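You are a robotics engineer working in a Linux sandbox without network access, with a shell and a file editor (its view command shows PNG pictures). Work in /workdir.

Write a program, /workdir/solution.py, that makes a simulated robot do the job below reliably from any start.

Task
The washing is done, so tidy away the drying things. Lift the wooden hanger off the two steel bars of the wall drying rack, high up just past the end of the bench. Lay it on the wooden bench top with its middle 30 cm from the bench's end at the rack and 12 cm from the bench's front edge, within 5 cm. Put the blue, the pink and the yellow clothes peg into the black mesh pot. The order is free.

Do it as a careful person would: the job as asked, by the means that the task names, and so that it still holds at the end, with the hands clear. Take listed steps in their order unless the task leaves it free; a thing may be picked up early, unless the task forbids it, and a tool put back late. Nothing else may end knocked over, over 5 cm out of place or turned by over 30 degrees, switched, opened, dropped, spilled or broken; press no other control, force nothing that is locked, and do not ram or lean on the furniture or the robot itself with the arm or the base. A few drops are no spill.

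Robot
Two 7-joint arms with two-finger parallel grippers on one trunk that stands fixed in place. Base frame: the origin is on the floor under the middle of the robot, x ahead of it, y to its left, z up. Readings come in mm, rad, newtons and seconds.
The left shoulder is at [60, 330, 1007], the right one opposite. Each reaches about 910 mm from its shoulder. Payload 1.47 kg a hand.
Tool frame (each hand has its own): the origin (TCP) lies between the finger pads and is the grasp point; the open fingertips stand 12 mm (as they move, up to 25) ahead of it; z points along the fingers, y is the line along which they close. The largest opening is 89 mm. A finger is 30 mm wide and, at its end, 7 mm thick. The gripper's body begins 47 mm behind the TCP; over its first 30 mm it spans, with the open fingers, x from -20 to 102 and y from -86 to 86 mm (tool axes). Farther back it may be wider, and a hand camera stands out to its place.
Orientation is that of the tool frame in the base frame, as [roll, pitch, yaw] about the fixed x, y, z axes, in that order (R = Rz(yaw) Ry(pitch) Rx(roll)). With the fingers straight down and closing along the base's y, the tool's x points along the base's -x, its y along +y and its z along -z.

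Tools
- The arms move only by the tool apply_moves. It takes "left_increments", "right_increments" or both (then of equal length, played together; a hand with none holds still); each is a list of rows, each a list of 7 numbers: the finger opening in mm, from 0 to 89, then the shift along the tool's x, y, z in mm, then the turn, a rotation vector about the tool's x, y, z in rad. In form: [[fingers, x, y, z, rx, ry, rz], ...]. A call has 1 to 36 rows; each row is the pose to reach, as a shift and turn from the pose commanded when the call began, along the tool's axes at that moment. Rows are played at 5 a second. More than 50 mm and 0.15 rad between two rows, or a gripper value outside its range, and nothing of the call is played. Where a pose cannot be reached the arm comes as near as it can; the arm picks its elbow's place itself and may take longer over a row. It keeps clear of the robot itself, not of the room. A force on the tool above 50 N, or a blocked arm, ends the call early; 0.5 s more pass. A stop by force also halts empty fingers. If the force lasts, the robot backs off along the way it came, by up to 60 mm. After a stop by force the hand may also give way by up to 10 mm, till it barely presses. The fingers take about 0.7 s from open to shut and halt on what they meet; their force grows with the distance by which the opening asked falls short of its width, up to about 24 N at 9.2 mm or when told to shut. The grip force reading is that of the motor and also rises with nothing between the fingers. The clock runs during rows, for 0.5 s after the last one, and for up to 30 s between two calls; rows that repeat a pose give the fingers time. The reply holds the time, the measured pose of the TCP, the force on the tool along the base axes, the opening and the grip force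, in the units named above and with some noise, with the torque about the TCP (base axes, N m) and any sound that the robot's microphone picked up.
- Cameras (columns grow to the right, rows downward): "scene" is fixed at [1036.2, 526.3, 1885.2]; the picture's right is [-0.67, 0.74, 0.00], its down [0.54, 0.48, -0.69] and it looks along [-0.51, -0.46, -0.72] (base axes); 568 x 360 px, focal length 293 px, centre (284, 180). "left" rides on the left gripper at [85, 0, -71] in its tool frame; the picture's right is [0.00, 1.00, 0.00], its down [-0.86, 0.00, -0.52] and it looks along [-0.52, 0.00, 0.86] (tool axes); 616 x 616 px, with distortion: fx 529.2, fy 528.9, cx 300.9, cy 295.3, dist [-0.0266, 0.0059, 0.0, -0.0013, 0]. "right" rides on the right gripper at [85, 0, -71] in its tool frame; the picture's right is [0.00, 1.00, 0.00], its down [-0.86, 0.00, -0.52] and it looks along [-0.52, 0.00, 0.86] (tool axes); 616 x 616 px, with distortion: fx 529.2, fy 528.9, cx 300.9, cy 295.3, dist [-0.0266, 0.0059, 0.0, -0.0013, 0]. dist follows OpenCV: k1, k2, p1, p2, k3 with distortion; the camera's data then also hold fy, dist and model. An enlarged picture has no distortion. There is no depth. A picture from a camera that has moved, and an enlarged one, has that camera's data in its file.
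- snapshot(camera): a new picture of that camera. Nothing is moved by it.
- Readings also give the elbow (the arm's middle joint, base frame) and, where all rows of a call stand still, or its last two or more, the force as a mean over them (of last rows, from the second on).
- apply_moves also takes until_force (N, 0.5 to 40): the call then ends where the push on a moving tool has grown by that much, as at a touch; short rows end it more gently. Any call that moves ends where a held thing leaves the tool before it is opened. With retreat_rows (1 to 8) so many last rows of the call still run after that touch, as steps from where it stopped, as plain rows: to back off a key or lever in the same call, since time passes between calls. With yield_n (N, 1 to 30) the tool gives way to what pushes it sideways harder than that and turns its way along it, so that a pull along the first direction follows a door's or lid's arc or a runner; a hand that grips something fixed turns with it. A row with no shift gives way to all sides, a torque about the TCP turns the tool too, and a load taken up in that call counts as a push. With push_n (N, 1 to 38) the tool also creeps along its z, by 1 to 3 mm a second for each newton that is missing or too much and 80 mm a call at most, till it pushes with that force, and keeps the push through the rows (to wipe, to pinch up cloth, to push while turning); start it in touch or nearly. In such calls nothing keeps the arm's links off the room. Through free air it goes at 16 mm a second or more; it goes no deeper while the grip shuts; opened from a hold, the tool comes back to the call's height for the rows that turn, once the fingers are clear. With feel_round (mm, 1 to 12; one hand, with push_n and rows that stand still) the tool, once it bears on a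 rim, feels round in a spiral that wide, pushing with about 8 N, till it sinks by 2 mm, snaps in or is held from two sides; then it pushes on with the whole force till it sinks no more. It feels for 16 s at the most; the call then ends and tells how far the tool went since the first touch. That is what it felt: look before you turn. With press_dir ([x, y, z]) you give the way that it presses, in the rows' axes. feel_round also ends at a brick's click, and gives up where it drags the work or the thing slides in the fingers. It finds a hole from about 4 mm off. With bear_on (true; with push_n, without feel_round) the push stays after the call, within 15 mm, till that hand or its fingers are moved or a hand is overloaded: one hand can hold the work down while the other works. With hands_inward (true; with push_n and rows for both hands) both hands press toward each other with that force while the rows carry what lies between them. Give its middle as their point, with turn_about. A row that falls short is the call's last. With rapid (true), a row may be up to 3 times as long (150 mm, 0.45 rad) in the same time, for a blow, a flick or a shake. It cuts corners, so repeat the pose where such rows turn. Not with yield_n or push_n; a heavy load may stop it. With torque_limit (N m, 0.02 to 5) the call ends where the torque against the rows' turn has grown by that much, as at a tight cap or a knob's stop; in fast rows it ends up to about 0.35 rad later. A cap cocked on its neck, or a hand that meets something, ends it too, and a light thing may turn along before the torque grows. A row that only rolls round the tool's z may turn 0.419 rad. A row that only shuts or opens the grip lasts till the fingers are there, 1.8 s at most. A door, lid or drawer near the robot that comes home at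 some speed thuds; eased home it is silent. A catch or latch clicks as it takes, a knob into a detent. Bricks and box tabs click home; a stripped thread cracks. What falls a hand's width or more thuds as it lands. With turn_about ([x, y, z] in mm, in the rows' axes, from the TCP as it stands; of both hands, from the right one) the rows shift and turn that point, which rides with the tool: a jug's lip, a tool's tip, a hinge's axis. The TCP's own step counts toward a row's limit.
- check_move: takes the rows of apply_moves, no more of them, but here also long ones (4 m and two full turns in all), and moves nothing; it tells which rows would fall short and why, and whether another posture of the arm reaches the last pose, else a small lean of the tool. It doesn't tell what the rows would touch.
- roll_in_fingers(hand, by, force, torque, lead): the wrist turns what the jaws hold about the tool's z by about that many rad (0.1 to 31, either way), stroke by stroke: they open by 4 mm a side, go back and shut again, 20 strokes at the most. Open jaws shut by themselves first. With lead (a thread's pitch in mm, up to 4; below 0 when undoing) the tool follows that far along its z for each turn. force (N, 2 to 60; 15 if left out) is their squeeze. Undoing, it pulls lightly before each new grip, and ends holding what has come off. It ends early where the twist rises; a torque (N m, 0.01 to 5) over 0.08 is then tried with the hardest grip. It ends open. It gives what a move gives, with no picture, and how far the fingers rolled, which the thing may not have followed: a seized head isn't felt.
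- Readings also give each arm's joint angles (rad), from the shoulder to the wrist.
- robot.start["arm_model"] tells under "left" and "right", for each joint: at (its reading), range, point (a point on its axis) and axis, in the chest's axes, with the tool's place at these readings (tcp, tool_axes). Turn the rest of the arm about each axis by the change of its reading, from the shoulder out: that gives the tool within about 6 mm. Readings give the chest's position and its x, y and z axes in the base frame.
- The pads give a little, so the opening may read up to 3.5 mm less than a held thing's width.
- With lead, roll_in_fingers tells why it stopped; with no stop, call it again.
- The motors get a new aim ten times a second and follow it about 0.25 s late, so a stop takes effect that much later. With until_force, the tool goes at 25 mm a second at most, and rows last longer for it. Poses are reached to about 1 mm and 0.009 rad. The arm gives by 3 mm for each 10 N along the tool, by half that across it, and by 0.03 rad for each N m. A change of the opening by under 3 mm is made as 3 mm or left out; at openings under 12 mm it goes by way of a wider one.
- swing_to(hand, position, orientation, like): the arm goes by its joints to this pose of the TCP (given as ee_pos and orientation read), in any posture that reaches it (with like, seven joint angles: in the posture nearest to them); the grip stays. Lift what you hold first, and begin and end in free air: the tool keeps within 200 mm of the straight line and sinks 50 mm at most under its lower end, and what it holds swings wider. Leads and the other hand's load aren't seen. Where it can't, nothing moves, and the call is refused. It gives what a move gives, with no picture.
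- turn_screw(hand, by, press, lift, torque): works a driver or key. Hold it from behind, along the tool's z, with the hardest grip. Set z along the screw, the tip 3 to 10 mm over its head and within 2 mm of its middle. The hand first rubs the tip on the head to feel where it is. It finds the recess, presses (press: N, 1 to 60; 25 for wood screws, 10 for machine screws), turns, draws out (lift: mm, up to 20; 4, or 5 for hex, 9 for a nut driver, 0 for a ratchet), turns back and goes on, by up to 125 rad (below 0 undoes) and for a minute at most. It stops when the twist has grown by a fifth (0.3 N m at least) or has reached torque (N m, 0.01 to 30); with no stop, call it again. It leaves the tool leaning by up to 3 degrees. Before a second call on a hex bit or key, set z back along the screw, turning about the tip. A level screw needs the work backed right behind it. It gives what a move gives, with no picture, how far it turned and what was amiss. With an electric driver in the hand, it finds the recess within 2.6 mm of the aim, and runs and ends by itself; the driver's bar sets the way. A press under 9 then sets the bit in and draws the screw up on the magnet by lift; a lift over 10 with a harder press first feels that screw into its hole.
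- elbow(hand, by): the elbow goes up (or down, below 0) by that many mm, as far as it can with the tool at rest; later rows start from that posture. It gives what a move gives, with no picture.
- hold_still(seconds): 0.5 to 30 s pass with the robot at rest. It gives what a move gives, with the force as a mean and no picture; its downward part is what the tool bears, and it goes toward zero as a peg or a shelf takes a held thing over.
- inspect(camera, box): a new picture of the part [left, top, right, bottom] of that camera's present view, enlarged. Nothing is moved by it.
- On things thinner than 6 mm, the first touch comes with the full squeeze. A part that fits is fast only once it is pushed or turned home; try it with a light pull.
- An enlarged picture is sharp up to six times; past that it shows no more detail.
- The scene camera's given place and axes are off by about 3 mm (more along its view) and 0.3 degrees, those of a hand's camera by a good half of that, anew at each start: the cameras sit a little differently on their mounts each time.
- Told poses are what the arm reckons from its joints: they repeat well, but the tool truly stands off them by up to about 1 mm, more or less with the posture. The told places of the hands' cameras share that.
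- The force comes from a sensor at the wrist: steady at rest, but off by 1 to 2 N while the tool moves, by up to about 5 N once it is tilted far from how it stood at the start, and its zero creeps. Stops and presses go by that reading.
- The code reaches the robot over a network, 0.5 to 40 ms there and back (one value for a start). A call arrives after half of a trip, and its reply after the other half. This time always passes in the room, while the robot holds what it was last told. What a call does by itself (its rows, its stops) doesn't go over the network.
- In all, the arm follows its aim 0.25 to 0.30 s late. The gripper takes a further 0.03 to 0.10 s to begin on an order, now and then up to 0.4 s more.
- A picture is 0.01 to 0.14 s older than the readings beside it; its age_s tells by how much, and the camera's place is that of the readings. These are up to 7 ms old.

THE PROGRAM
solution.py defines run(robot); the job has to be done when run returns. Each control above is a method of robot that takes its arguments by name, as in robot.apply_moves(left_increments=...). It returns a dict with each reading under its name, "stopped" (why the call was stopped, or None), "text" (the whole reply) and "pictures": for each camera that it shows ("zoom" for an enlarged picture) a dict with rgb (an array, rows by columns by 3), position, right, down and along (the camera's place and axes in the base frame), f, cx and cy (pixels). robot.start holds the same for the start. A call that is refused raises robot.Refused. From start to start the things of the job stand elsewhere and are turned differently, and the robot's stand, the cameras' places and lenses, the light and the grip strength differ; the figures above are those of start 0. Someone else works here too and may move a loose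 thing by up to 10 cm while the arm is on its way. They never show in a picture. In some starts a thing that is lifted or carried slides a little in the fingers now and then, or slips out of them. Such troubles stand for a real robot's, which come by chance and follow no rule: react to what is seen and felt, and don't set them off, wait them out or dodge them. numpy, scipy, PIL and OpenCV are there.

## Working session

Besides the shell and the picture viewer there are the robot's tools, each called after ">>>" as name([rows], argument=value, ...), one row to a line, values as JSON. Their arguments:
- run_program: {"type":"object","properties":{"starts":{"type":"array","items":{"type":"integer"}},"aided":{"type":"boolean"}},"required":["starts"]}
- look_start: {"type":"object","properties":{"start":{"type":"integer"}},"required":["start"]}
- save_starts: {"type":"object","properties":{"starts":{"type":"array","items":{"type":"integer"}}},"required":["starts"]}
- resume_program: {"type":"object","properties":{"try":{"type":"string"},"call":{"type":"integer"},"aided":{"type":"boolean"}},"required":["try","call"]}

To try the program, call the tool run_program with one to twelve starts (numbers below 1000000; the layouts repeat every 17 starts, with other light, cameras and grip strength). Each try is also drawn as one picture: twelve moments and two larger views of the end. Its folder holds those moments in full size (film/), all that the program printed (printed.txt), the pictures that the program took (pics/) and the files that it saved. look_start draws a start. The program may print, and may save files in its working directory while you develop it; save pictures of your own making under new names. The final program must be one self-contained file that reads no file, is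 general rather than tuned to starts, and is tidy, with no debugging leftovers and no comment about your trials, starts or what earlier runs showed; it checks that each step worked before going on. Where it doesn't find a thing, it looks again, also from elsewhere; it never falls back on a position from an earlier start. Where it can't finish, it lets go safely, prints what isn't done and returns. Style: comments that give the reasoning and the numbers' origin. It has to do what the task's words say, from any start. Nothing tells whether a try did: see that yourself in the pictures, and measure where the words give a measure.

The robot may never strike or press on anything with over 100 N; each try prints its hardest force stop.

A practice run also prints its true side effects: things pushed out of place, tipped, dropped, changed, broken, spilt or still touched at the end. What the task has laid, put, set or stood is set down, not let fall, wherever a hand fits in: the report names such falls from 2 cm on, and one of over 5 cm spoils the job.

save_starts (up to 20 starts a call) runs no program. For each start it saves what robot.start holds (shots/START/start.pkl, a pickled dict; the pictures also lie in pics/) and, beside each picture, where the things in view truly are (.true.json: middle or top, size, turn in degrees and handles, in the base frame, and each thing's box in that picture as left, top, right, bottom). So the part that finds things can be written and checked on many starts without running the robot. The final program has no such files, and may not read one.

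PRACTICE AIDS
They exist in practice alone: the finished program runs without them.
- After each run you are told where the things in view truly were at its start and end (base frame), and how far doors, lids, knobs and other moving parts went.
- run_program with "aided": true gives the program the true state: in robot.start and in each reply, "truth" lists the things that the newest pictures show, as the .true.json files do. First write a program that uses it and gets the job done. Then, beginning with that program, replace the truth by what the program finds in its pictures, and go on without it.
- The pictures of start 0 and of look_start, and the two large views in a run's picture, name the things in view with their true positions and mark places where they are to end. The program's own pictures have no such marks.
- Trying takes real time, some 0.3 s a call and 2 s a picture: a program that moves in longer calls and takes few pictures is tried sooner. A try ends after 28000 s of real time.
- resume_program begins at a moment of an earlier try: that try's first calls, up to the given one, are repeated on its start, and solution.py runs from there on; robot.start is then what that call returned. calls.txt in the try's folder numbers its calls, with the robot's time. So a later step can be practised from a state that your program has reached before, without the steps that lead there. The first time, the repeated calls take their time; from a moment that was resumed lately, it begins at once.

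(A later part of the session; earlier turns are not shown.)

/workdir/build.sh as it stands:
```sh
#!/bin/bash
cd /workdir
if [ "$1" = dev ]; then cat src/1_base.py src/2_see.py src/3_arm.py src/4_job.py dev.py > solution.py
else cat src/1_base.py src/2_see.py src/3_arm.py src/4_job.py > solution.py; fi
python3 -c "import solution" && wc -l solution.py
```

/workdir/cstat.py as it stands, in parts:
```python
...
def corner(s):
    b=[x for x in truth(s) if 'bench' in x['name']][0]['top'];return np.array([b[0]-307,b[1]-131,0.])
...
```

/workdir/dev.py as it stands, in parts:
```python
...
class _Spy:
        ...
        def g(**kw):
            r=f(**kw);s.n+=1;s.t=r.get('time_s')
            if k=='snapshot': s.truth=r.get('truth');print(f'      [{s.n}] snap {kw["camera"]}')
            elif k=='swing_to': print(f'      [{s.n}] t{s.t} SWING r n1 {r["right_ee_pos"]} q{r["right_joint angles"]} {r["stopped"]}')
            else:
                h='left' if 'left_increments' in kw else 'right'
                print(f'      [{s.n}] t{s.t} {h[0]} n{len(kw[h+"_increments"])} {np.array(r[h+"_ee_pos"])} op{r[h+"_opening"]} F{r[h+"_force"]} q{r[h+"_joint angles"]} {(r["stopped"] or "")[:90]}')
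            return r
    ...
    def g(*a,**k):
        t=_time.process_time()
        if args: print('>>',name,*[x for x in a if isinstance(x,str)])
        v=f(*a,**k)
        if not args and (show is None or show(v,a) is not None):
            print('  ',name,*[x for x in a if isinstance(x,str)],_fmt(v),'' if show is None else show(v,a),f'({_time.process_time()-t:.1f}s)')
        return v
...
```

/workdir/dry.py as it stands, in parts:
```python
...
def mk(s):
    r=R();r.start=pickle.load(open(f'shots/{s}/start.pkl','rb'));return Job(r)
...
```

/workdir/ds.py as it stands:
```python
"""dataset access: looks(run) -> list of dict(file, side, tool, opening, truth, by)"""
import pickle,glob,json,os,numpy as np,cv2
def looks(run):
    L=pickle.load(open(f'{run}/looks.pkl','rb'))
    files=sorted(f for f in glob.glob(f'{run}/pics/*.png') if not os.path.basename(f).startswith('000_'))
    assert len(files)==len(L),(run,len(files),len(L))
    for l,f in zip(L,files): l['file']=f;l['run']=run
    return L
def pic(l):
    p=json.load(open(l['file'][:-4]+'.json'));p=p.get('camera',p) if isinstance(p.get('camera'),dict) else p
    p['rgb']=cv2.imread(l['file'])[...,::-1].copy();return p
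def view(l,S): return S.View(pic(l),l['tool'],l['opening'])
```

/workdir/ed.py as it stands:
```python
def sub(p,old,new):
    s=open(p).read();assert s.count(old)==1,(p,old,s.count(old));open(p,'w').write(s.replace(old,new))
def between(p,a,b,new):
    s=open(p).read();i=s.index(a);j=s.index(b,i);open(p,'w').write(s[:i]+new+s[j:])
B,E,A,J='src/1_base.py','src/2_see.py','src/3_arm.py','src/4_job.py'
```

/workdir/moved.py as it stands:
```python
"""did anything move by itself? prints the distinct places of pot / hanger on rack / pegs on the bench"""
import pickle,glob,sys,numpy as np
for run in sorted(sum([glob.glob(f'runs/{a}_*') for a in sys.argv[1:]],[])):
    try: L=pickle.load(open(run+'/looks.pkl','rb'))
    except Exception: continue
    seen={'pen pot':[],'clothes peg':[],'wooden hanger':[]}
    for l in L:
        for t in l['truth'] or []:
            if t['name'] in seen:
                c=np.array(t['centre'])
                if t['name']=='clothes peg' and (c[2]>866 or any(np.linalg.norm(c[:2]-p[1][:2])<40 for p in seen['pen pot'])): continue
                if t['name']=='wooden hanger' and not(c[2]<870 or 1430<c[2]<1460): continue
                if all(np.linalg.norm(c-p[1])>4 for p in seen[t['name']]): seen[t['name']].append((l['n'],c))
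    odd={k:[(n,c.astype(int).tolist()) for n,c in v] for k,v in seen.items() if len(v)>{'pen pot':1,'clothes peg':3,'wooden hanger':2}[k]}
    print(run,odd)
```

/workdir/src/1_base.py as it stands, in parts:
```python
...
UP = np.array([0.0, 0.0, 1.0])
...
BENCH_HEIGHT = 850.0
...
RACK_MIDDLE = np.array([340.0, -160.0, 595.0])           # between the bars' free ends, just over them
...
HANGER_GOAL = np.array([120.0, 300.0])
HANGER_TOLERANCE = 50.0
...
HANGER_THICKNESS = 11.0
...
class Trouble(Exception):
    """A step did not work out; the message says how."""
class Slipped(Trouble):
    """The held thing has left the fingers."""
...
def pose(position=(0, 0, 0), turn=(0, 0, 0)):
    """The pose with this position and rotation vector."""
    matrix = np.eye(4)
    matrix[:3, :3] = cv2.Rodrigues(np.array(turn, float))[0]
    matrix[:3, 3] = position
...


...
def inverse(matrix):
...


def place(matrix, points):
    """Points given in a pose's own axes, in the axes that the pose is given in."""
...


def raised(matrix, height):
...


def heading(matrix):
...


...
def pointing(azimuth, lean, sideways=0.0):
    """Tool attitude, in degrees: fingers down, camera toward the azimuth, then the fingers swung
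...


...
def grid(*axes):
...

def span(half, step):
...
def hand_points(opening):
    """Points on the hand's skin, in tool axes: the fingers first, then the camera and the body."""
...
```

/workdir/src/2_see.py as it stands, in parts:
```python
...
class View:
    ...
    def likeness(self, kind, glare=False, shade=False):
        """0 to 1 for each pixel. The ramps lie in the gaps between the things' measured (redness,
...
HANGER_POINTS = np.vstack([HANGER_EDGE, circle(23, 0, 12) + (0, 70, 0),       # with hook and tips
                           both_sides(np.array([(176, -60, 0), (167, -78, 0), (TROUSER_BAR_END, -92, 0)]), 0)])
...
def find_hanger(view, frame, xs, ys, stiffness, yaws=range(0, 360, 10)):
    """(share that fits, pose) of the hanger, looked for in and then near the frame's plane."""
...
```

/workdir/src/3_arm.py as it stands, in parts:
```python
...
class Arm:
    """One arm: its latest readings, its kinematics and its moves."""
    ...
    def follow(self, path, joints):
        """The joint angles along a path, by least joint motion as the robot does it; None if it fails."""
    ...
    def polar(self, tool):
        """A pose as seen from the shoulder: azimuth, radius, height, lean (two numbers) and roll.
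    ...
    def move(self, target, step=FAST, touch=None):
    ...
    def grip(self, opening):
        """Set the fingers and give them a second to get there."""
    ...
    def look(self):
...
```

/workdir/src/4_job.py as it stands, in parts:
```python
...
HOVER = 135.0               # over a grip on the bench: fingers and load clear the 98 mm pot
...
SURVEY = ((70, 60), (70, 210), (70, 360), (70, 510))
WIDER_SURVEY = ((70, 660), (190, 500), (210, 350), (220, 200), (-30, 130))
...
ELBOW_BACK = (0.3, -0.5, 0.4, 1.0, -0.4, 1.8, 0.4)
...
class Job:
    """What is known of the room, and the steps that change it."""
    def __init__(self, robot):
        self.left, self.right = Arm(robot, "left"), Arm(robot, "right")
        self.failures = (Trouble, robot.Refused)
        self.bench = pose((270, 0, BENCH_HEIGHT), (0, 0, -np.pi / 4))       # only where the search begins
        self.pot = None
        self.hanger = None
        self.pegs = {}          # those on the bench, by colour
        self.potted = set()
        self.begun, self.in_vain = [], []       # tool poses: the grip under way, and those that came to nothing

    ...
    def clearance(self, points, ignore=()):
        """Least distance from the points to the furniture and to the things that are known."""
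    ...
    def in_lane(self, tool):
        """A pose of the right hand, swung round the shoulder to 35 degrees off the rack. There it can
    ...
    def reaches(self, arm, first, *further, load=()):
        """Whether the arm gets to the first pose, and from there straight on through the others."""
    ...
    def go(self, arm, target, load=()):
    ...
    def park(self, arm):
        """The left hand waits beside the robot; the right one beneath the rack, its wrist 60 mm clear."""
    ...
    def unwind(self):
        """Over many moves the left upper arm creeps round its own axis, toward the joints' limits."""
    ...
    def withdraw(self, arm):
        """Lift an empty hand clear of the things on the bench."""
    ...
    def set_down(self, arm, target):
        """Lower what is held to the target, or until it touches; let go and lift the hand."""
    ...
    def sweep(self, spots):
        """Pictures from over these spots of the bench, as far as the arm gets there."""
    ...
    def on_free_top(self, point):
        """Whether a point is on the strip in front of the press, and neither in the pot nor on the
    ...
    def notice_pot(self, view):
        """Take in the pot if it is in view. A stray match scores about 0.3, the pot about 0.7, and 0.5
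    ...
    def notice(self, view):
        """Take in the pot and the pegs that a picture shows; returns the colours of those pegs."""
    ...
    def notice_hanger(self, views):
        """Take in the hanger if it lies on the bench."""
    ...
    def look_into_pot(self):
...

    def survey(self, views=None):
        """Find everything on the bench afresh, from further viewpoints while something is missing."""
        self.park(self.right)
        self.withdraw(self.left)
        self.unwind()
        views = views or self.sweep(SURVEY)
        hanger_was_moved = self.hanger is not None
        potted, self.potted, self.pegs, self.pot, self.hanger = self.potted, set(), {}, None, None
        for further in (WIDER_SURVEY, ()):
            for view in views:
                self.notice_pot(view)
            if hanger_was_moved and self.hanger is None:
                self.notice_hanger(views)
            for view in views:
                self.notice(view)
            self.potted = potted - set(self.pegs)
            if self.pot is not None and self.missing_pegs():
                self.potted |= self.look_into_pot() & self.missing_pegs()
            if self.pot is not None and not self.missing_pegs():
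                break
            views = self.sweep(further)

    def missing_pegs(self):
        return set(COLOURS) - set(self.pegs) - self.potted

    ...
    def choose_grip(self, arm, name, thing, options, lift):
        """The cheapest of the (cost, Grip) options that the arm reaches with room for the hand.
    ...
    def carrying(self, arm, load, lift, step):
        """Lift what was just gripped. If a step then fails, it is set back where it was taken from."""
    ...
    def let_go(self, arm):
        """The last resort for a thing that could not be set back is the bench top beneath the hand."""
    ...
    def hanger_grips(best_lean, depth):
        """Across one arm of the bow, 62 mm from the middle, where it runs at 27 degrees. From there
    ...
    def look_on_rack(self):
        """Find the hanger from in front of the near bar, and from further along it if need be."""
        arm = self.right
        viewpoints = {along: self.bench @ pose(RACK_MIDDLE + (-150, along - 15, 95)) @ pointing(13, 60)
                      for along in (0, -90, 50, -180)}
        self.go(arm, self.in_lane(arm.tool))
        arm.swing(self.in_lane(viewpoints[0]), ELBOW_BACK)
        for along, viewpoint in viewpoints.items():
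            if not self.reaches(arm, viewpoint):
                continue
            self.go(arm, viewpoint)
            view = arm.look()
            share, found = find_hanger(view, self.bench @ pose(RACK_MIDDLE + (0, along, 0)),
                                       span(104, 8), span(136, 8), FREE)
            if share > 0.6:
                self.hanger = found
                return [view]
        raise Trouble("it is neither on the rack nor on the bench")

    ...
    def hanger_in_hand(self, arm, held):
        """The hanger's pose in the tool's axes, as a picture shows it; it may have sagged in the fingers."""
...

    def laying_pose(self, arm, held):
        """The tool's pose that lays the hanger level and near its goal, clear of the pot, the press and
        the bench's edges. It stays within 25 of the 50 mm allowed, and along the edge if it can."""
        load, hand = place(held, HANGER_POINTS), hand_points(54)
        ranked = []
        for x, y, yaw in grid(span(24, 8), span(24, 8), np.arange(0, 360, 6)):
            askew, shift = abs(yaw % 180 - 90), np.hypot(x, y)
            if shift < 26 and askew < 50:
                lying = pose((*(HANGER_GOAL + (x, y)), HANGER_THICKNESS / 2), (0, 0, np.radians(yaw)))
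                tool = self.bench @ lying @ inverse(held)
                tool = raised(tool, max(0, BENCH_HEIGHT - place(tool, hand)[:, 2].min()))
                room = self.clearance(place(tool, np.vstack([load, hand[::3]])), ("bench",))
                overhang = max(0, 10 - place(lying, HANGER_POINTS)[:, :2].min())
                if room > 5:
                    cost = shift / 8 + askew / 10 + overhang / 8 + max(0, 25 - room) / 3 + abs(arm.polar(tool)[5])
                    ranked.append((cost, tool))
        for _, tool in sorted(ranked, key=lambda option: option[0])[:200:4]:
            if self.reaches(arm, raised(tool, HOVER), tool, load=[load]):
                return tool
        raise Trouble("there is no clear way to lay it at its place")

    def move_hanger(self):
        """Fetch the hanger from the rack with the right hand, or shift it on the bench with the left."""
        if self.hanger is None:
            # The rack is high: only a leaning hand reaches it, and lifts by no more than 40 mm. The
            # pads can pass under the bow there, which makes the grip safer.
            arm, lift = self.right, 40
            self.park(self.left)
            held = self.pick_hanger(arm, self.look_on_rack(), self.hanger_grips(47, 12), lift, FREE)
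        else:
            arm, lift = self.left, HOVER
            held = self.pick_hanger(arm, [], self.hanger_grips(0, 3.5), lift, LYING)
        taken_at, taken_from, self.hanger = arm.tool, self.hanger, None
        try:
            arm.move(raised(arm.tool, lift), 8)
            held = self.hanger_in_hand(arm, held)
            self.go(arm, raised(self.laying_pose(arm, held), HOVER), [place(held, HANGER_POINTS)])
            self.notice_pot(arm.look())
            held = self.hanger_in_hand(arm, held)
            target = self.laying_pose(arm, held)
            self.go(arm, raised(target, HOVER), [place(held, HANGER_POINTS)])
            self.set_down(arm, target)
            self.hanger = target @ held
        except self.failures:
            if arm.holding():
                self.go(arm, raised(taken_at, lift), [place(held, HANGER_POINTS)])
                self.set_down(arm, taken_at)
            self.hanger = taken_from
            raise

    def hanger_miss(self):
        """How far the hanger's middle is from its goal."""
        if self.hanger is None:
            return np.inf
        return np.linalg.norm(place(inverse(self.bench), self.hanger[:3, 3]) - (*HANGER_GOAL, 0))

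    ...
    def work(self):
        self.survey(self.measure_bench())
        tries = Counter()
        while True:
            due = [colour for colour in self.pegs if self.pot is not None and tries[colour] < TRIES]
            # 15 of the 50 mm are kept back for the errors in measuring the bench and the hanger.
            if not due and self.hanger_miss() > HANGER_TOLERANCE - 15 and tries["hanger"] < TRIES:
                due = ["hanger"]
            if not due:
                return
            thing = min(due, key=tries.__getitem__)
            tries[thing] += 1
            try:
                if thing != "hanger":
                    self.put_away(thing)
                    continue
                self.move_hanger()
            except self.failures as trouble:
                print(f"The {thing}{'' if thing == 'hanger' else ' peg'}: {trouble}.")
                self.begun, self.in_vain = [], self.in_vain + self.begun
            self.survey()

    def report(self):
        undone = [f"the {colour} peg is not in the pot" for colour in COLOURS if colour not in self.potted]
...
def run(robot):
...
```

```bash
cd /workdir && python3 - <<'EOF'
from ed import *
between(J,"        taken_at, taken_from, self.hanger = arm.tool, self.hanger, None","    def hanger_miss",'''        last_place, self.hanger = self.hanger, None     # in the hand it is no obstacle
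        try:
            with self.carrying(arm, place(held, HANGER_POINTS), lift, 8):
                last_place = self.lay_hanger(arm, held)
        finally:
            self.hanger = last_place

''')
sub(J,'''    def move_hanger(self):
''','''    def lay_hanger(self, arm, held):
        """Carry the hanger over its goal, look at it and at the pot again, and lay it down; returns its pose."""
        held = self.hanger_in_hand(arm, held)
        self.go(arm, raised(self.laying_pose(arm, held), HOVER), [place(held, HANGER_POINTS)])
        self.notice_pot(arm.look())
        held = self.hanger_in_hand(arm, held)
        target = self.laying_pose(arm, held)
        self.go(arm, raised(target, HOVER), [place(held, HANGER_POINTS)])
        self.set_down(arm, target)
        self.rack_empty = True
        return target @ held

    def move_hanger(self):
''')
sub(J,'''        raise Trouble("it is neither on the rack nor on the bench")''','''        self.rack_empty = True
        raise Trouble("it is not on the rack")''')
sub(J,'''        self.hanger = None
        self.pegs = {} ''','''        self.hanger = None
        self.rack_empty = False
        self.pegs = {} ''')
between(J,"    def survey(self, views=None):","    def missing_pegs",'''    def survey(self, views=None):
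        """Find everything on the bench afresh, from further viewpoints while something is missing."""
        self.park(self.right)
        with suppress(*self.failures):          # the viewpoints can mostly be reached without this
            self.withdraw(self.left)
            self.unwind()
        views = views or self.sweep(SURVEY)
        potted, self.potted, self.pegs, self.pot, self.hanger = self.potted, set(), {}, None, None
        for further in (WIDER_SURVEY, ()):
            for view in views:
                self.notice_pot(view)
            self.notice_hanger(views)
            for view in views:
                self.notice(view)
            self.potted = potted - set(self.pegs)
            if self.pot is not None and self.missing_pegs():
                self.potted |= self.look_into_pot() & self.missing_pegs()
            if not (self.pot is None or self.missing_pegs() or self.rack_empty and self.hanger is None):
                break
            views = self.sweep(further)

''')
between(J,"    def laying_pose(self, arm, held):","    def lay_hanger",'''    def laying_pose(self, arm, held):
        """The tool's pose that lays the hanger level and near its goal, clear of the pot, the press and
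        the bench's edges. It takes half of the 50 mm allowed and lies along the edge, unless the pot is in the way."""
        load, hand = place(held, HANGER_POINTS), hand_points(54)
        for most_shift, most_askew in ((26, 50), (35, 90)):
            ranked = []
            for x, y, yaw in grid(span(32, 8), span(32, 8), np.arange(0, 360, 6)):
                askew, shift = abs(yaw % 180 - 90), np.hypot(x, y)
                if shift > most_shift or askew > most_askew:
                    continue
                lying = pose((*(HANGER_GOAL + (x, y)), HANGER_THICKNESS / 2), (0, 0, np.radians(yaw)))
                tool = self.bench @ lying @ inverse(held)
                tool = raised(tool, max(0, BENCH_HEIGHT - place(tool, hand)[:, 2].min()))
                room = self.clearance(place(tool, np.vstack([load, hand[::3]])), ("bench",))
                overhang = max(0, 10 - place(lying, HANGER_POINTS)[:, :2].min())
                if room > 5:
                    cost = shift / 8 + askew / 10 + overhang / 8 + max(0, 25 - room) / 3 + abs(arm.polar(tool)[5])
                    ranked.append((cost, tool))
            for _, tool in sorted(ranked, key=lambda option: option[0])[:200:4]:
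                if self.reaches(arm, raised(tool, HOVER), tool, load=[load]):
                    return tool
        raise Trouble("there is no clear way to lay it at its place")

''')
sub(J,'''            # 15 of the 50 mm are kept back for the errors in measuring the bench and the hanger.
            if not due and self.hanger_miss() > HANGER_TOLERANCE - 15 and''','''            # 9 of the 50 mm are kept back for the errors in measuring the bench and the hanger.
            if not due and self.hanger_miss() > HANGER_TOLERANCE - 9 and''')
sub(J,'''self.in_vain + self.begun
''','''self.in_vain + self.begun
                for arm in filter(Arm.holding, (self.left, self.right)):
                    self.let_go(arm)
''')
EOF
./build.sh
cat > tlay.py <<'EOF'
"""laying with the pot moved about; left-arm regrasp for hangers lying about"""
from dry import *
Arm.look=lambda s:None
def at_rack(s):
    j=mk(s);j.sweep(SURVEY[:1]);j.bench=pose(corner(s)+850*UP,(0,0,-np.pi/4));j.park(j.right);j.park(j.left);Rt=j.right
    v=j.bench@pose(RACK_MIDDLE+(-150,-15,95))@pointing(13,60);j.go(Rt,j.in_lane(Rt.tool));Rt.tool=j.in_lane(v);Rt.joints=Rt.follow([Rt.tool]*3,np.array(ELBOW_BACK))[-1];j.go(Rt,v)
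    H=j.hanger=j.bench@pose((334.5,-153,594),(np.radians(-9.7),0,0));g=j.choose_grip(Rt,'hanger',H,j.hanger_grips(47,12),40)
    t=H@g.pose;Rt.asked=54;j.go(Rt,raised(t,40));j.hanger=None
    return j,inverse(g.pose)
if __name__=='__main__':
  for s in map(int,sys.argv[1:]):
    j,held=at_rack(s)
    for a in (390,420,450,480):
        o=f's{s} a{a}'
        for d in (45,85,125,165,205,245):
            j.pot=j.bench@pose((d,a,0));t=time.time()
            try:
                lp=j.laying_pose(j.right,held);e=inverse(j.bench)@lp@held;P=place(e,HANGER_POINTS)
                o+=f' | {e[0,3]-120:.0f},{e[1,3]-300:.0f} y{np.degrees(heading(e)):.0f} o{-P[:,0].min():.0f}'
            except Trouble: o+=' | ---'
            o+=f' {time.time()-t:.0f}s'
        print(o,flush=True)
EOF
(python3 tlay.py 0 > /tmp/a.txt & python3 tlay.py 1 > /tmp/b.txt; wait); cat /tmp/a.txt /tmp/b.txt
cat > thf.py <<'EOF'
"""false hangers on the bench in survey views"""
import ds,solution as S,cv2,numpy as np,glob,sys
from cstat import corner
from multiprocessing import Pool
cv2.setNumThreads(1)
def one(run):
    s=int(run.split('start')[1])%17;B=S.pose(corner(s)+855.5*S.UP,(0,0,-np.pi/4))@S.pose((5,0,0));o=[]
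    for l in [l for l in ds.looks(run) if 'sweep' in l['by']][:9]:
        on=any(t['name']=='wooden hanger' and t['centre'][2]<870 for t in l['truth'] or [])
        sh,f=S.find_hanger(ds.view(l,S),B,np.arange(0,330,12),np.arange(0,750,12),S.LYING);o.append(f"{'H' if on else ''}{sh:.2f}")
    return run+' '+' '.join(o)
if __name__=='__main__':
    for x in Pool(2).map(one,sorted(sum([glob.glob(f'runs/{a}_*') for a in sys.argv[1:]],[])),1): print(x)
EOF
python3 thf.py 010 011 012
```

```text
1192 solution.py
s0 a390 | 0,0 y90 o-27 1s | 8,-8 y78 o-37 1s | 8,-24 y60 o-44 1s | -0,-16 y42 o-29 1s | 0,-24 y42 o-29 1s | -8,-8 y108 o-23 1s
s0 a420 | 0,0 y90 o-27 1s | -0,-0 y84 o-28 1s | -0,0 y60 o-36 1s | 0,0 y48 o-45 1s | -16,-8 y126 o-24 2s | -0,0 y114 o-33 1s
s0 a450 | 0,0 y90 o-27 1s | 0,0 y90 o-27 1s | -0,0 y78 o-29 1s | -0,0 y60 o-36 1s | 0,0 y54 o-40 1s | -0,-0 y102 o-29 1s
s0 a480 | 0,0 y90 o-27 1s | 0,0 y90 o-27 1s | -0,-0 y84 o-28 1s | 0,0 y72 o-31 1s | -0,-8 y66 o-33 1s | -0,-0 y102 o-29 1s
s1 a390 | 0,0 y90 o-27 1s | 8,-8 y78 o-37 1s | 8,-24 y60 o-44 1s | 0,-16 y42 o-29 1s | -0,-24 y42 o-29 1s | -8,-8 y108 o-23 1s
s1 a420 | 0,0 y90 o-27 1s | -0,0 y84 o-28 1s | 0,0 y60 o-36 1s | -0,0 y48 o-45 1s | 8,-24 y54 o-48 1s | -8,-8 y102 o-21 1s
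s1 a450 | 0,0 y90 o-27 1s | 0,0 y90 o-27 1s | 0,0 y78 o-29 1s | 0,0 y60 o-36 1s | -0,0 y54 o-40 1s | 0,0 y102 o-29 1s
s1 a480 | 0,0 y90 o-27 1s | 0,0 y90 o-27 1s | -0,0 y84 o-28 1s | -0,0 y72 o-31 1s | 8,0 y66 o-41 1s | 0,0 y102 o-29 1s
runs/010_start1 0.00 0.00 0.00 0.00 H0.96 H0.90 H0.83 H0.74
runs/010_start16 0.00 0.00 0.00 0.00 0.00 0.00 0.00 0.00 0.00
runs/010_start2 0.00 0.00 0.00 0.00 H0.95 H0.96 H0.84 H0.50
runs/010_start3 0.00 0.00 0.00 0.00 0.00 0.00 0.00 0.00 0.00
runs/010_start4 0.00 0.00 0.00 0.00 0.00 0.00 0.00 0.00 H0.95
runs/010_start5 0.00 0.00 0.00 0.00 0.00 0.00 0.00 0.00 0.00
runs/011_start23 0.00 0.00 0.00 0.00 H0.95 H0.90 H0.84 H0.46 H0.96
runs/011_start24 0.00 0.00 0.00 0.00 0.00 0.00 0.00 0.00 H0.87
runs/011_start25 0.00 0.00 0.00 0.00 0.00 0.00 0.00 0.00 0.00
runs/011_start26 0.00 0.00 0.00 0.00 H0.99 H0.99 H0.90 H0.88
runs/011_start27 0.00 0.00 0.00 0.00 H0.82 H0.97 H0.98 H0.90
runs/011_start5 0.00 0.00 0.00 0.00 H1.00 H0.92 H0.85 H0.63
runs/012_start28 0.00 0.00 0.00 0.00 H0.97 H0.92 H0.92 H0.57
runs/012_start29 0.00 0.00 0.00 0.00 H0.95 H0.95 H0.79 H0.41
runs/012_start30 0.00 0.00 0.00 0.00 H1.00 H0.95 H0.84 H0.71
runs/012_start31 0.00 0.00 0.00 0.00 H1.00 H0.94 H0.87 H0.58
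runs/012_start32 0.00 0.00 0.00 0.00 H1.00 H0.96 H0.84 H0.58
runs/012_start33 0.00 0.00 0.00 0.00 H0.99 H0.92 H0.82 H0.43
runs/012_start42 0.00 0.00 0.00 0.25 H0.97 H0.88 H0.74 H0.49
```

```bash
cd /workdir && python3 - <<'EOF'
from ed import *
between(J,"    def laying_pose(self, arm, held):","    def lay_hanger",'''    def laying_pose(self, arm, held):
        """The tool's pose that lays the hanger level and near its goal, clear of the pot, the press and
        the bench's edges. It stays within 25 of the 50 mm allowed, and along the edge if it can."""
        load, hand = place(held, HANGER_POINTS), hand_points(54)
        ranked = []
        for x, y, yaw in grid(span(24, 8), span(24, 8), np.arange(0, 360, 6)):
            askew, shift = abs(yaw % 180 - 90), np.hypot(x, y)
            if shift < 26 and askew < 50:
                lying = pose((*(HANGER_GOAL + (x, y)), HANGER_THICKNESS / 2), (0, 0, np.radians(yaw)))
                tool = self.bench @ lying @ inverse(held)
                tool = raised(tool, max(0, BENCH_HEIGHT - place(tool, hand)[:, 2].min()))
                room = self.clearance(place(tool, np.vstack([load, hand[::3]])), ("bench",))
                overhang = max(0, 10 - place(lying, HANGER_POINTS)[:, :2].min())
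                if room > 5:
                    cost = shift / 8 + askew / 10 + overhang / 8 + max(0, 25 - room) / 3 + abs(arm.polar(tool)[5])
                    ranked.append((cost, tool))
        for _, tool in sorted(ranked, key=lambda option: option[0])[:200:4]:
            if self.reaches(arm, raised(tool, HOVER), tool, load=[load]):
                return tool
        raise Trouble("there is no clear way to lay it at its place")

''')
sub(J,'''            # 9 of the 50 mm are kept back for the errors in measuring the bench and the hanger.
            if not due and self.hanger_miss() > HANGER_TOLERANCE - 9 and''','''            # 15 of the 50 mm are kept back for the errors in measuring the bench and the hanger.
            if not due and self.hanger_miss() > HANGER_TOLERANCE - 15 and''')
EOF
cat > faults.py <<'EOF'

# ======== DEV ONLY: own faults, to exercise the recovery code
_rng=np.random.default_rng();_done=Counter()
def _once(k,n=1):
    _done[k]+=1;return _done[k]<=n
def _sh(r):
    a=_rng.uniform(0,6.28);return np.array([r*np.cos(a),r*np.sin(a),0])
_pick=Job.pick_peg
def _pick2(self,c):
    if _once('belief'+c):
        p=self.pegs[c];P=pose(_sh(_rng.uniform(30,100)))@p.pose@pose(turn=(0,0,_rng.uniform(-.6,.6)))
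        if self.on_free_top(P[:3,3]) and np.linalg.norm((P-self.pot)[:2,3])>90: self.pegs[c]=p._replace(pose=P);print('Fault: belief of',c,(P-p.pose)[:2,3])
    return _pick(self,c)
Job.pick_peg=_pick2
_drop=Job.drop_in_pot
def _drop2(self,c,peg):
    if c=='pink' and _once('pegslip'):
        print('Fault: peg let fall');a=self.left;a.move(a.tool@pose(turn=(.5,0,0)));a.grip(40);a.grip(0);raise Slipped('fault')
    if _once('pot'+c):
        s=_sh(_rng.uniform(30,100));s=s if s[0]<0 else -s;print('Fault: belief of pot',s);self.pot=pose(s)@self.pot
    return _drop(self,c,peg)
Job.drop_in_pot=_drop2
_lay=Job.lay_hanger
def _lay2(self,arm,held):
    if _once('rackslip'):
        print('Fault: hanger let fall on the rack');arm.move(raised(arm.tool,-15));arm.grip(50);arm.move(raised(arm.tool,15));arm.grip(0);raise Slipped('fault')
    if _once('benchslip'):
        t=self.laying_pose(arm,held);self.go(arm,raised(t,HOVER),[place(held,HANGER_POINTS)])
        s=self.bench[:3,:3]@(_rng.uniform(0,50),_rng.uniform(-90,-50),0);arm.move(pose(s)@raised(t,60)@pose(turn=(inverse(t)[:3,:3]@UP)*_rng.uniform(-.3,.3)))
        print('Fault: hanger let fall on the bench');arm.grip(50);arm.grip(0);raise Slipped('fault')
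    return _lay(self,arm,held)
Job.lay_hanger=_lay2
EOF
cat > build.sh <<'EOF'
#!/bin/bash
cd /workdir
cat src/1_base.py src/2_see.py src/3_arm.py src/4_job.py > solution.py
if [ "$1" = dev ]; then cat dev.py $2 >> solution.py; fi
python3 -c "import solution" && wc -l solution.py
EOF
./build.sh dev faults.py
```

```text
1287 solution.py
```

>>> run_program(starts=[1001,1002,1003,1004], aided=true)

```text
start 1001: the program ran to its end; ended at 341 s after 172 calls; force stops 0; side effects: none; picture: runs/013_start1001/film.png
truly, at the start (base frame, mm): clothes peg middle [500.0, 40.0, 855.0], turned 78.0 degrees; pen pot middle [704.0, 288.0, 899.0], turned -149.0 degrees; clothes peg middle [683.0, 106.0, 855.0], turned 108.0 degrees; clothes peg middle [351.0, 43.0, 855.0], turned -59.0 degrees; wooden hanger middle [397.0, -345.0, 1444.0], turned -45.0 degrees; folding bench right end top [576.0, 131.0, 850.0], turned -135.0 degrees; press heat dial middle [638.0, -239.0, 920.0], turned to 0.0 degrees (shut 0.0, open 210.0); press plug middle [822.0, -511.0, 1000.0], turned -135.0 degrees; press cord middle [795.0, -481.0, 883.0]
truly, at the end (base frame, mm): clothes peg middle [708.0, 289.0, 859.0], turned 180.0 degrees; pen pot middle [704.0, 289.0, 899.0], turned -149.0 degrees; clothes peg middle [705.0, 281.0, 881.0], turned 5.0 degrees; clothes peg middle [703.0, 282.0, 870.0], turned 0.0 degrees; wooden hanger middle [564.0, 128.0, 856.0], turned 55.0 degrees; folding bench right end top [576.0, 131.0, 850.0], turned -135.0 degrees; press heat dial middle [638.0, -239.0, 920.0], turned to 0.0 degrees (shut 0.0, open 210.0); press plug middle [822.0, -511.0, 1000.0], turned -135.0 degrees
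truly, parts that move: press heat dial turns from 0 (shut) to 210 (open) degrees: 0 at the start, 0 to 0 on the way, 0 at the end; press head turns from 0 (shut) to 62 (open) degrees: 61.9 at the start, 61.9 to 61.9 on the way, 61.9 at the end
Fault: belief of blue [-13.2 -83.3]
Fault: belief of pot [-48.9  40.2   0. ]
Fault: belief of yellow [83.8 -1.2]
Fault: belief of pot [-42.1  14.    0. ]
Fault: peg let fall
The pink peg: fault.
Fault: belief of pot [-78.3 -48.    0. ]
Fault: hanger let fall on the rack
The hanger: fault.
Fault: hanger let fall on the bench
The hanger: fault.
Done: the pegs are in the pot, and the hanger lies 10 mm from its goal.

start 1002: the program ran to its end; ended at 338 s after 170 calls; force stops 0; side effects: none; picture: runs/013_start1002/film.png
truly, at the start (base frame, mm): clothes peg middle [553.0, 156.0, 855.0], turned -56.0 degrees; pen pot middle [727.0, 314.0, 899.0], turned -164.0 degrees; clothes peg middle [576.0, -81.0, 855.0], turned 129.0 degrees; clothes peg middle [490.0, -50.0, 855.0], turned 143.0 degrees; wooden hanger middle [397.0, -416.0, 1444.0], turned -45.0 degrees; folding bench right end top [576.0, 60.0, 850.0], turned -135.0 degrees; press heat dial middle [638.0, -310.0, 920.0], turned to 0.0 degrees (shut 0.0, open 210.0); press head middle [902.0, -237.0, 1138.0], turned to 61.9 degrees (shut 0.0, open 62.0); linen press middle [877.0, -212.0, 915.0], turned -135.0 degrees
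truly, at the end (base frame, mm): clothes peg middle [730.0, 314.0, 859.0], turned -7.0 degrees; pen pot middle [727.0, 314.0, 899.0], turned -164.0 degrees; clothes peg middle [724.0, 327.0, 877.0], turned 6.0 degrees; clothes peg middle [726.0, 310.0, 870.0], turned 178.0 degrees; wooden hanger middle [564.0, 59.0, 856.0], turned 49.0 degrees; folding bench right end top [576.0, 60.0, 850.0], turned -135.0 degrees; press heat dial middle [638.0, -310.0, 920.0], turned to 0.0 degrees (shut 0.0, open 210.0)
truly, parts that move: press heat dial turns from 0 (shut) to 210 (open) degrees: 0 at the start, 0 to 0 on the way, 0 at the end; press head turns from 0 (shut) to 62 (open) degrees: 61.9 at the start, 61.9 to 61.9 on the way, 61.9 at the end; brushes drawer slides from 0 (shut) to 336 (open) mm: 0 at the start, 0 to 0 on the way, 0 at the end; softener drawer slides from 0 (shut) to 336 (open) mm: 0 at the start, 0 to 0 on the way, 0 at the end
Fault: belief of pot [-53.  -34.4   0. ]
Fault: belief of pink [-26.9 -18.3]
Fault: peg let fall
The pink peg: fault.
Fault: belief of yellow [ 41.4 -50.5]
Fault: belief of pot [-62.  -16.2  -0. ]
Fault: belief of pot [-54.   30.7  -0. ]
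Fault: hanger let fall on the rack
The hanger: fault.
Fault: hanger let fall on the bench
The hanger: fault.
Done: the pegs are in the pot, and the hanger lies 9 mm from its goal.

start 1003: the program ran to its end; ended at 344 s after 174 calls; force stops 0; side effects: none; picture: runs/013_start1003/film.png
truly, at the start (base frame, mm): clothes peg middle [563.0, 161.0, 855.0], turned -148.0 degrees; pen pot middle [663.0, 332.0, 899.0], turned 151.0 degrees; clothes peg middle [593.0, 233.0, 855.0], turned -39.0 degrees; clothes peg middle [540.0, 65.0, 855.0], turned -41.0 degrees; wooden hanger middle [397.0, -345.0, 1444.0], turned -45.0 degrees; folding bench right end top [576.0, 131.0, 850.0], turned -135.0 degrees; press heat dial middle [638.0, -239.0, 920.0], turned to 0.0 degrees (shut 0.0, open 210.0); press cord middle [795.0, -481.0, 883.0]
truly, at the end (base frame, mm): clothes peg middle [664.0, 334.0, 859.0], turned -180.0 degrees; pen pot middle [664.0, 332.0, 899.0], turned 151.0 degrees; clothes peg middle [669.0, 334.0, 881.0], turned 177.0 degrees; clothes peg middle [665.0, 333.0, 870.0], turned -2.0 degrees; wooden hanger middle [570.0, 121.0, 856.0], turned 45.0 degrees; folding bench right end top [576.0, 131.0, 850.0], turned -135.0 degrees; press heat dial middle [638.0, -239.0, 920.0], turned to 0.0 degrees (shut 0.0, open 210.0)
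truly, parts that move: press heat dial turns from 0 (shut) to 210 (open) degrees: 0 at the start, 0 to 0 on the way, 0 at the end; press head turns from 0 (shut) to 62 (open) degrees: 61.9 at the start, 61.9 to 61.9 on the way, 61.9 at the end; brushes drawer slides from 0 (shut) to 336 (open) mm: 0 at the start, 0 to 0 on the way, 0 at the end; softener drawer slides from 0 (shut) to 336 (open) mm: 0 at the start, 0 to 0 on the way, 0 at the end
Fault: belief of blue [-65.9  22.4]
Fault: belief of pot [-50.6  79.8  -0. ]
Fault: belief of yellow [-8.2 33.1]
Fault: belief of pot [-55.    5.5   0. ]
Fault: peg let fall
The pink peg: fault.
Fault: belief of pot [-37.8 -68.2   0. ]
Fault: hanger let fall on the rack
The hanger: fault.
Fault: hanger let fall on the bench
The hanger: fault.
Done: the pegs are in the pot, and the hanger lies 7 mm from its goal.

start 1004: the program ran to its end; ended at 465 s after 224 calls; force stops 0; side effects: none; picture: runs/013_start1004/film.png
truly, at the start (base frame, mm): clothes peg middle [580.0, 216.0, 855.0], turned -151.0 degrees; pen pot middle [729.0, 325.0, 899.0], turned 146.0 degrees; clothes peg middle [555.0, 128.0, 855.0], turned 33.0 degrees; clothes peg middle [559.0, 33.0, 855.0], turned -106.0 degrees; wooden hanger middle [432.0, -310.0, 1444.0], turned -45.0 degrees; folding bench right end top [612.0, 166.0, 850.0], turned -135.0 degrees; press heat dial middle [673.0, -204.0, 920.0], turned to 0.0 degrees (shut 0.0, open 210.0)
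truly, at the end (base frame, mm): clothes peg middle [732.0, 336.0, 870.0], turned -176.0 degrees; pen pot middle [729.0, 325.0, 899.0], turned 146.0 degrees; clothes peg middle [739.0, 311.0, 875.0], turned 41.0 degrees; clothes peg middle [728.0, 328.0, 859.0], turned -176.0 degrees; wooden hanger middle [573.0, 110.0, 856.0], turned 42.0 degrees; folding bench right end top [612.0, 166.0, 850.0], turned -135.0 degrees; press heat dial middle [673.0, -204.0, 920.0], turned to 0.0 degrees (shut 0.0, open 210.0)
truly, parts that move: press heat dial turns from 0 (shut) to 210 (open) degrees: 0 at the start, 0 to 0 on the way, 0 at the end; brushes drawer slides from 0 (shut) to 336 (open) mm: 0 at the start, 0 to 0 on the way, 0 at the end; press head turns from 0 (shut) to 62 (open) degrees: 61.9 at the start, 61.9 to 61.9 on the way, 61.9 at the end; softener drawer slides from 0 (shut) to 336 (open) mm: 0 at the start, 0 to 0 on the way, 0 at the end
Fault: belief of pink [ 35.9 -19.3]
Fault: peg let fall
The pink peg: fault.
Fault: belief of yellow [16.6 67. ]
Fault: belief of pot [-75.4  21.2   0. ]
Fault: belief of blue [-25.5  34.6]
Fault: belief of pot [-65.9 -60.3  -0. ]
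Fault: belief of pot [-74.6 -49.   -0. ]
Fault: hanger let fall on the rack
The hanger: fault.
Fault: hanger let fall on the bench
The hanger: fault.
The hanger: it slipped out of the fingers.
The hanger: the fingers shut to 0 mm.
The hanger: there is no clear way to lay it at its place.
The hanger: it slipped out of the fingers.
Not done: the hanger does not lie at its place.
```

```bash
cd /workdir && n=$(grep -n "let fall on the bench" runs/013_start1004/log.txt | cut -d: -f1); tail -n +$n runs/013_start1004/log.txt | grep -v "find_pot\|find_peg\|snap\| fit_hanger" | awk '/>> survey/{s=1;print;next} />> move_hanger/{s=0} !s' | cut -c1-250
```

```text
Fault: hanger let fall on the bench
      [145] t291.6 r n5 [535.4  50.  935.4] op50.4 F[-0.7, 0.0, -0.2] q[0.494, 0.222, 0.103, 2.093, 1.562, 0.482, -1.99] 
      [146] t293.6 r n5 [535.4  50.  935.3] op0.0 F[-0.6, -0.1, -0.1] q[0.494, 0.222, 0.103, 2.093, 1.562, 0.482, -1.99] 
The hanger: fault.
>> survey
>> move_hanger
   choose_grip hanger ([-62.  -13.5  21.5] rot[180.   0.  27.], 54)  (0.1s)
      [156] t316.2 l n17 [ 540.7   61.9 1016.3] op54.0 F[-0.2, -0.4, 0.0] q[1.447, 0.45, -1.18, 1.616, 0.454, 1.335, 1.463] 
   find_hanger (1.00, [573.1 119.5 856.8] rot[-1.9  0.1 45. ])   TRUE wooden hanger [574.0, 115.0, 856.0] yaw45.0 tilt0 err[-0.9  4.5  0.8] (0.1s)
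      [158] t321.9 l n6 [537.8  67.1 903.3] op54.0 F[0.0, -0.3, 0.1] q[1.426, 0.545, -1.093, 1.836, 0.565, 1.079, 1.377] 
      [159] t323.8 l n3 [539.   66.7 879. ] op54.0 F[-0.2, -0.2, 0.2] q[1.398, 0.578, -1.051, 1.859, 0.602, 1.03, 1.356] 
      [160] t325.7 l n5 [539.   66.3 881.4] op27.6 F[-2.3, 0.4, 5.3] q[1.407, 0.576, -1.058, 1.857, 0.593, 1.03, 1.365] 
      [161] t326.6 l n19 [539.   65.8 897.1] op0.0 F[0.0, -0.3, 0.0] q[1.429, 0.565, -1.094, 1.84, 0.581, 1.066, 1.37] stopped in row 3 (left hand): the held thing left the tool; the commanded pose is now the 
      [162] t328.4 l n6 [ 539.4   66.4 1016.4] op0.0 F[-0.1, -0.3, 0.1] q[1.468, 0.454, -1.203, 1.621, 0.443, 1.339, 1.461] 
The hanger: it slipped out of the fingers.
>> survey
>> move_hanger
   choose_grip hanger ([-62.  -13.5  21.5] rot[180.   0.  27.], 54)  (0.1s)
      [173] t354.6 l n17 [ 544.2   64.2 1017. ] op53.6 F[-0.2, -0.3, 0.2] q[0.34, 0.241, 0.168, 1.606, -0.005, 1.276, 1.763] 
   find_hanger (0.94, [576.1 122.  858.4] rot[-1.7  1.5 44.6])   TRUE wooden hanger [575.0, 115.0, 856.0] yaw45.0 tilt0 err[1.1 7.  2.4] (0.1s)
      [175] t360.1 l n6 [540.3  68.8 906.7] op53.6 F[-0.2, -0.3, 0.2] q[0.34, 0.298, 0.159, 1.848, -0.012, 0.977, 1.749] 
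      [176] t362.1 l n3 [541.5  68.6 881.6] op53.6 F[0.2, -0.2, 0.2] q[0.349, 0.339, 0.154, 1.868, -0.031, 0.925, 1.759] 
      [177] t364.0 l n5 [542.1  68.2 886.5] op0.0 F[-2.5, 0.7, 7.5] q[0.351, 0.332, 0.154, 1.862, -0.033, 0.932, 1.765] 
      [178] t366.6 l n5 [542.3  68.1 886.3] op54.0 F[-0.1, -0.4, 0.2] q[0.351, 0.332, 0.154, 1.864, -0.033, 0.93, 1.765] 
      [179] t367.7 l n3 [541.8  69.3 916.9] op54.0 F[0.0, -0.1, 0.3] q[0.349, 0.293, 0.154, 1.824, -0.026, 1.011, 1.759] 
The hanger: the fingers shut to 0 mm.
>> survey
>> move_hanger
   choose_grip hanger ([ 62.  -13.5  21.5] rot[180.   0. 153.], 54)  (0.1s)
      [189] t389.7 l n24 [ 642.2  182.1 1058.9] op54.0 F[-0.3, -0.2, 0.1] q[0.396, 0.337, -0.194, 1.381, 0.084, 1.307, -2.14] 
      [190] t391.6 l n7 [ 627.4  149.6 1014.2] op54.0 F[0.1, -0.4, 0.1] q[0.379, 0.396, -0.098, 1.393, 0.052, 1.326, -2.566] 
   find_hanger (0.89, [569.3 113.9 857.3] rot[-2.   0.  44.3])   TRUE wooden hanger [572.0, 115.0, 856.0] yaw44.0 tilt0 err[-2.7 -1.1  1.3] (0.1s)
      [192] t397.1 l n6 [623.4 148.7 904.6] op54.0 F[-0.2, -0.2, 0.3] q[0.363, 0.438, -0.072, 1.649, 0.063, 1.025, -2.573] 
      [193] t399.1 l n3 [622.3 147.4 878.6] op54.0 F[-0.1, -0.4, 0.3] q[0.403, 0.466, -0.112, 1.688, 0.079, 0.958, -2.58] 
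      [194] t401.0 l n5 [622.4 147.5 878.9] op30.8 F[0.0, 0.0, 0.6] q[0.403, 0.466, -0.112, 1.688, 0.079, 0.958, -2.58] 
      [195] t405.4 l n19 [ 622.6  147.7 1013.9] op30.8 F[-0.1, -0.1, -0.7] q[0.382, 0.375, -0.096, 1.428, 0.051, 1.306, -2.559] 
   hanger_in_hand [ 53.4 -17.7  32.7] rot[153.4  34.5 138.3]   TRUE wooden hanger [573.0, 115.0, 990.0] yaw44.0 tilt0 err[ 4.8 -0.8 -9.3] (0.1s)
      [197] t408.4 l n3 [ 622.7  147.6 1013.7] op30.8 F[0.0, -0.3, -0.5] q[0.386, 0.382, -0.096, 1.415, 0.047, 1.319, -2.546] 
>> set_down
      [198] t414.8 l n6 [622.8 146.9 878.8] op30.8 F[0.3, -0.3, 0.6] q[0.398, 0.468, -0.103, 1.682, 0.072, 0.96, -2.573] stopped in row 6 (left hand): the force on the tool changed by as much as was asked; the c
      [199] t416.5 l n5 [622.8 146.9 878.8] op46.8 F[-0.2, -0.2, 0.1] q[0.398, 0.468, -0.103, 1.682, 0.072, 0.96, -2.573] 
      [200] t417.7 l n3 [622.8 147.1 913.6] op46.8 F[-0.1, -0.4, 0.3] q[0.393, 0.429, -0.099, 1.637, 0.061, 1.045, -2.566] 
      [201] t419.2 l n5 [ 622.9  146.9 1010.6] op46.8 F[-0.2, -0.1, 0.1] q[0.377, 0.377, -0.086, 1.435, 0.045, 1.299, -2.553] 
The hanger: there is no clear way to lay it at its place.
>> survey
>> move_hanger
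   choose_grip hanger ([ 62.  -13.5  21.5] rot[180.   0. 153.], 54)  (0.1s)
      [210] t439.5 l n24 [ 644.6  179.9 1060.2] op53.6 F[-0.4, -0.3, 0.3] q[0.353, 0.363, -0.141, 1.335, 0.072, 1.342, -2.136] 
      [211] t441.4 l n7 [ 629.   149.  1013.8] op53.6 F[-0.3, -0.2, 0.2] q[0.333, 0.421, -0.045, 1.354, 0.044, 1.356, -2.562] 
   find_hanger (0.95, [571.1 113.6 858.5] rot[-1.   0.7 43.9])   TRUE wooden hanger [573.0, 114.0, 856.0] yaw44.0 tilt0 err[-1.9 -0.4  2.5] (0.1s)
      [213] t446.8 l n6 [625.  147.9 904.6] op53.6 F[-0.3, -0.3, 0.1] q[0.328, 0.459, -0.026, 1.611, 0.031, 1.061, -2.553] 
      [214] t448.8 l n3 [624.5 147.1 879.7] op53.6 F[-0.2, -0.7, 0.1] q[0.325, 0.487, -0.019, 1.641, 0.03, 1.004, -2.56] 
      [215] t451.2 l n5 [626.2 148.4 886.4] op0.0 F[-0.1, -0.1, 0.3] q[0.323, 0.482, -0.021, 1.63, 0.026, 1.019, -2.557] stopped in row 5 (left hand): the held thing left the tool; the commanded pose is now the 
The hanger: it slipped out of the fingers.
>> survey
```

```bash
cd /workdir && ./build.sh && grep -h -A6 "choose_grip hanger.*21.5" runs/013_start100[123]/log.txt | grep -v snap | cut -c1-200; grep -n "fit_hanger" runs/013_start1004/log.txt | awk -F: '$1>300' | grep "990.0" | cut -c1-200; cat > hv.py <<'EOF'
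import ds,solution as S,cv2,numpy as np,sys
ims=[]
for a in sys.argv[1:]:
    r,n=a.split(':');l=[l for l in ds.looks('runs/'+r) if l['n']==int(n)][0];v=ds.view(l,S)
    ims.append(np.vstack([v.camera['rgb'][...,::-1],np.dstack([(v.likeness('hanger')*255*(.4+.6*v.free)).astype('u1')]*3)]))
cv2.imwrite('pics/m.png',cv2.resize(np.hstack(ims),None,fx=.7,fy=.7,interpolation=cv2.INTER_AREA))
EOF
python3 hv.py 013_start1004:157 013_start1004:174 013_start1004:196
```

```text
1190 solution.py
   choose_grip hanger ([-62.  -13.5  21.5] rot[180.   0.  27.], 54)  (0.1s)
      [149] t298.9 l n23 [ 503.5  -17.7 1014.4] op54.1 F[-0.1, 0.4, 0.4] q[1.047, 0.312, -0.471, 1.545, 0.171, 1.304, 1.655] 
   fit_hanger (1.00, [545.7  30.  855.7] rot[-1.5  0.7 36. ])   TRUE wooden hanger [545.0, 28.0, 856.0] yaw36.0 tilt0 err[ 0.7  2.  -0.3] (0.0s)
   find_hanger (1.00, [545.7  30.  855.7] rot[-1.5  0.7 36. ])   TRUE wooden hanger [545.0, 28.0, 856.0] yaw36.0 tilt0 err[ 0.7  2.  -0.3] (0.1s)
   fit_hanger (1.00, [545.7  30.1 855.7] rot[-1.6  0.6 36.1])   TRUE wooden hanger [545.0, 28.0, 856.0] yaw36.0 tilt0 err[ 0.7  2.1 -0.3] (0.0s)
      [151] t304.4 l n6 [503.4 -16.8 903.3] op54.1 F[0.1, 0.2, 0.6] q[1.077, 0.386, -0.48, 1.778, 0.23, 1.004, 1.607] 
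--
   choose_grip hanger ([-62.  -13.5  21.5] rot[180.   0.  27.], 54)  (0.1s)
      [148] t296.6 l n24 [ 511.9  -78.3 1014.3] op54.0 F[0.2, 0.0, 0.0] q[0.703, 0.478, 0.035, 1.264, 0.003, 1.396, 1.906] 
   fit_hanger (1.00, [549.8 -28.6 855.6] rot[-0.4  0.8 40. ])   TRUE wooden hanger [550.0, -32.0, 856.0] yaw40.0 tilt0 err[-0.2  3.4 -0.4] (0.0s)
   find_hanger (1.00, [549.8 -28.6 855.6] rot[-0.4  0.8 40. ])   TRUE wooden hanger [550.0, -32.0, 856.0] yaw40.0 tilt0 err[-0.2  3.4 -0.4] (0.1s)
   fit_hanger (1.00, [549.8 -28.6 855.6] rot[-0.4  0.6 40. ])   TRUE wooden hanger [550.0, -32.0, 856.0] yaw40.0 tilt0 err[-0.2  3.4 -0.4] (0.0s)
      [150] t302.1 l n6 [511.3 -78.6 903.2] op54.0 F[-0.1, 0.0, -0.1] q[0.707, 0.518, 0.031, 1.524, -0.002, 1.091, 1.906] 
--
   choose_grip hanger ([ 62.  -13.5  21.5] rot[180.   0. 153.], 54)  (0.1s)
      [151] t302.8 l n21 [ 559.1   78.7 1014. ] op53.5 F[0.0, -0.1, -0.2] q[0.768, 0.272, -0.353, 1.587, 0.099, 1.272, -2.136] 
   fit_hanger (1.00, [521.3  34.7 855.7] rot[-1.6 -0.  62. ])   TRUE wooden hanger [519.0, 32.0, 856.0] yaw62.0 tilt0 err[ 2.3  2.7 -0.3] (0.0s)
   find_hanger (1.00, [521.3  34.7 855.7] rot[-1.6 -0.  62. ])   TRUE wooden hanger [519.0, 32.0, 856.0] yaw62.0 tilt0 err[ 2.3  2.7 -0.3] (0.1s)
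   fit_hanger (1.00, [521.3  34.6 855.7] rot[-1.7  0.  62. ])   TRUE wooden hanger [519.0, 32.0, 856.0] yaw62.0 tilt0 err[ 2.3  2.6 -0.3] (0.0s)
      [153] t308.3 l n6 [562.1  83.7 902.5] op53.5 F[0.1, -0.1, -0.2] q[0.782, 0.358, -0.368, 1.801, 0.154, 0.983, -2.173] 
407:   fit_hanger (0.00, [569.5 114.1 992.3] rot[-2.1  0.1 44.2])   TRUE wooden hanger [573.0, 115.0, 990.0] yaw44.0 tilt0 err[-3.5 -0.9  2.3] (0.0s)
408:   fit_hanger (0.00, [573.4 115.  983.5] rot[-6.  -7.6 44.8])   TRUE wooden hanger [573.0, 115.0, 990.0] yaw44.0 tilt0 err[ 0.4  0.  -6.5] (0.0s)
409:   fit_hanger (0.00, [578.5 116.3 975.4] rot[-10.2 -15.1  45.9])   TRUE wooden hanger [573.0, 115.0, 990.0] yaw44.0 tilt0 err[  5.5   1.3 -14.6] (0.0s)
410:   fit_hanger (0.00, [586.9 118.7 966. ] rot[-16.2 -25.1  48.3])   TRUE wooden hanger [573.0, 115.0, 990.0] yaw44.0 tilt0 err[ 13.9   3.7 -24. ] (0.0s)
411:   fit_hanger (0.74, [577.8 114.2 980.7] rot[-29.2 -34.2  60.4])   TRUE wooden hanger [573.0, 115.0, 990.0] yaw44.0 tilt0 err[ 4.8 -0.8 -9.3] (0.0s)
```

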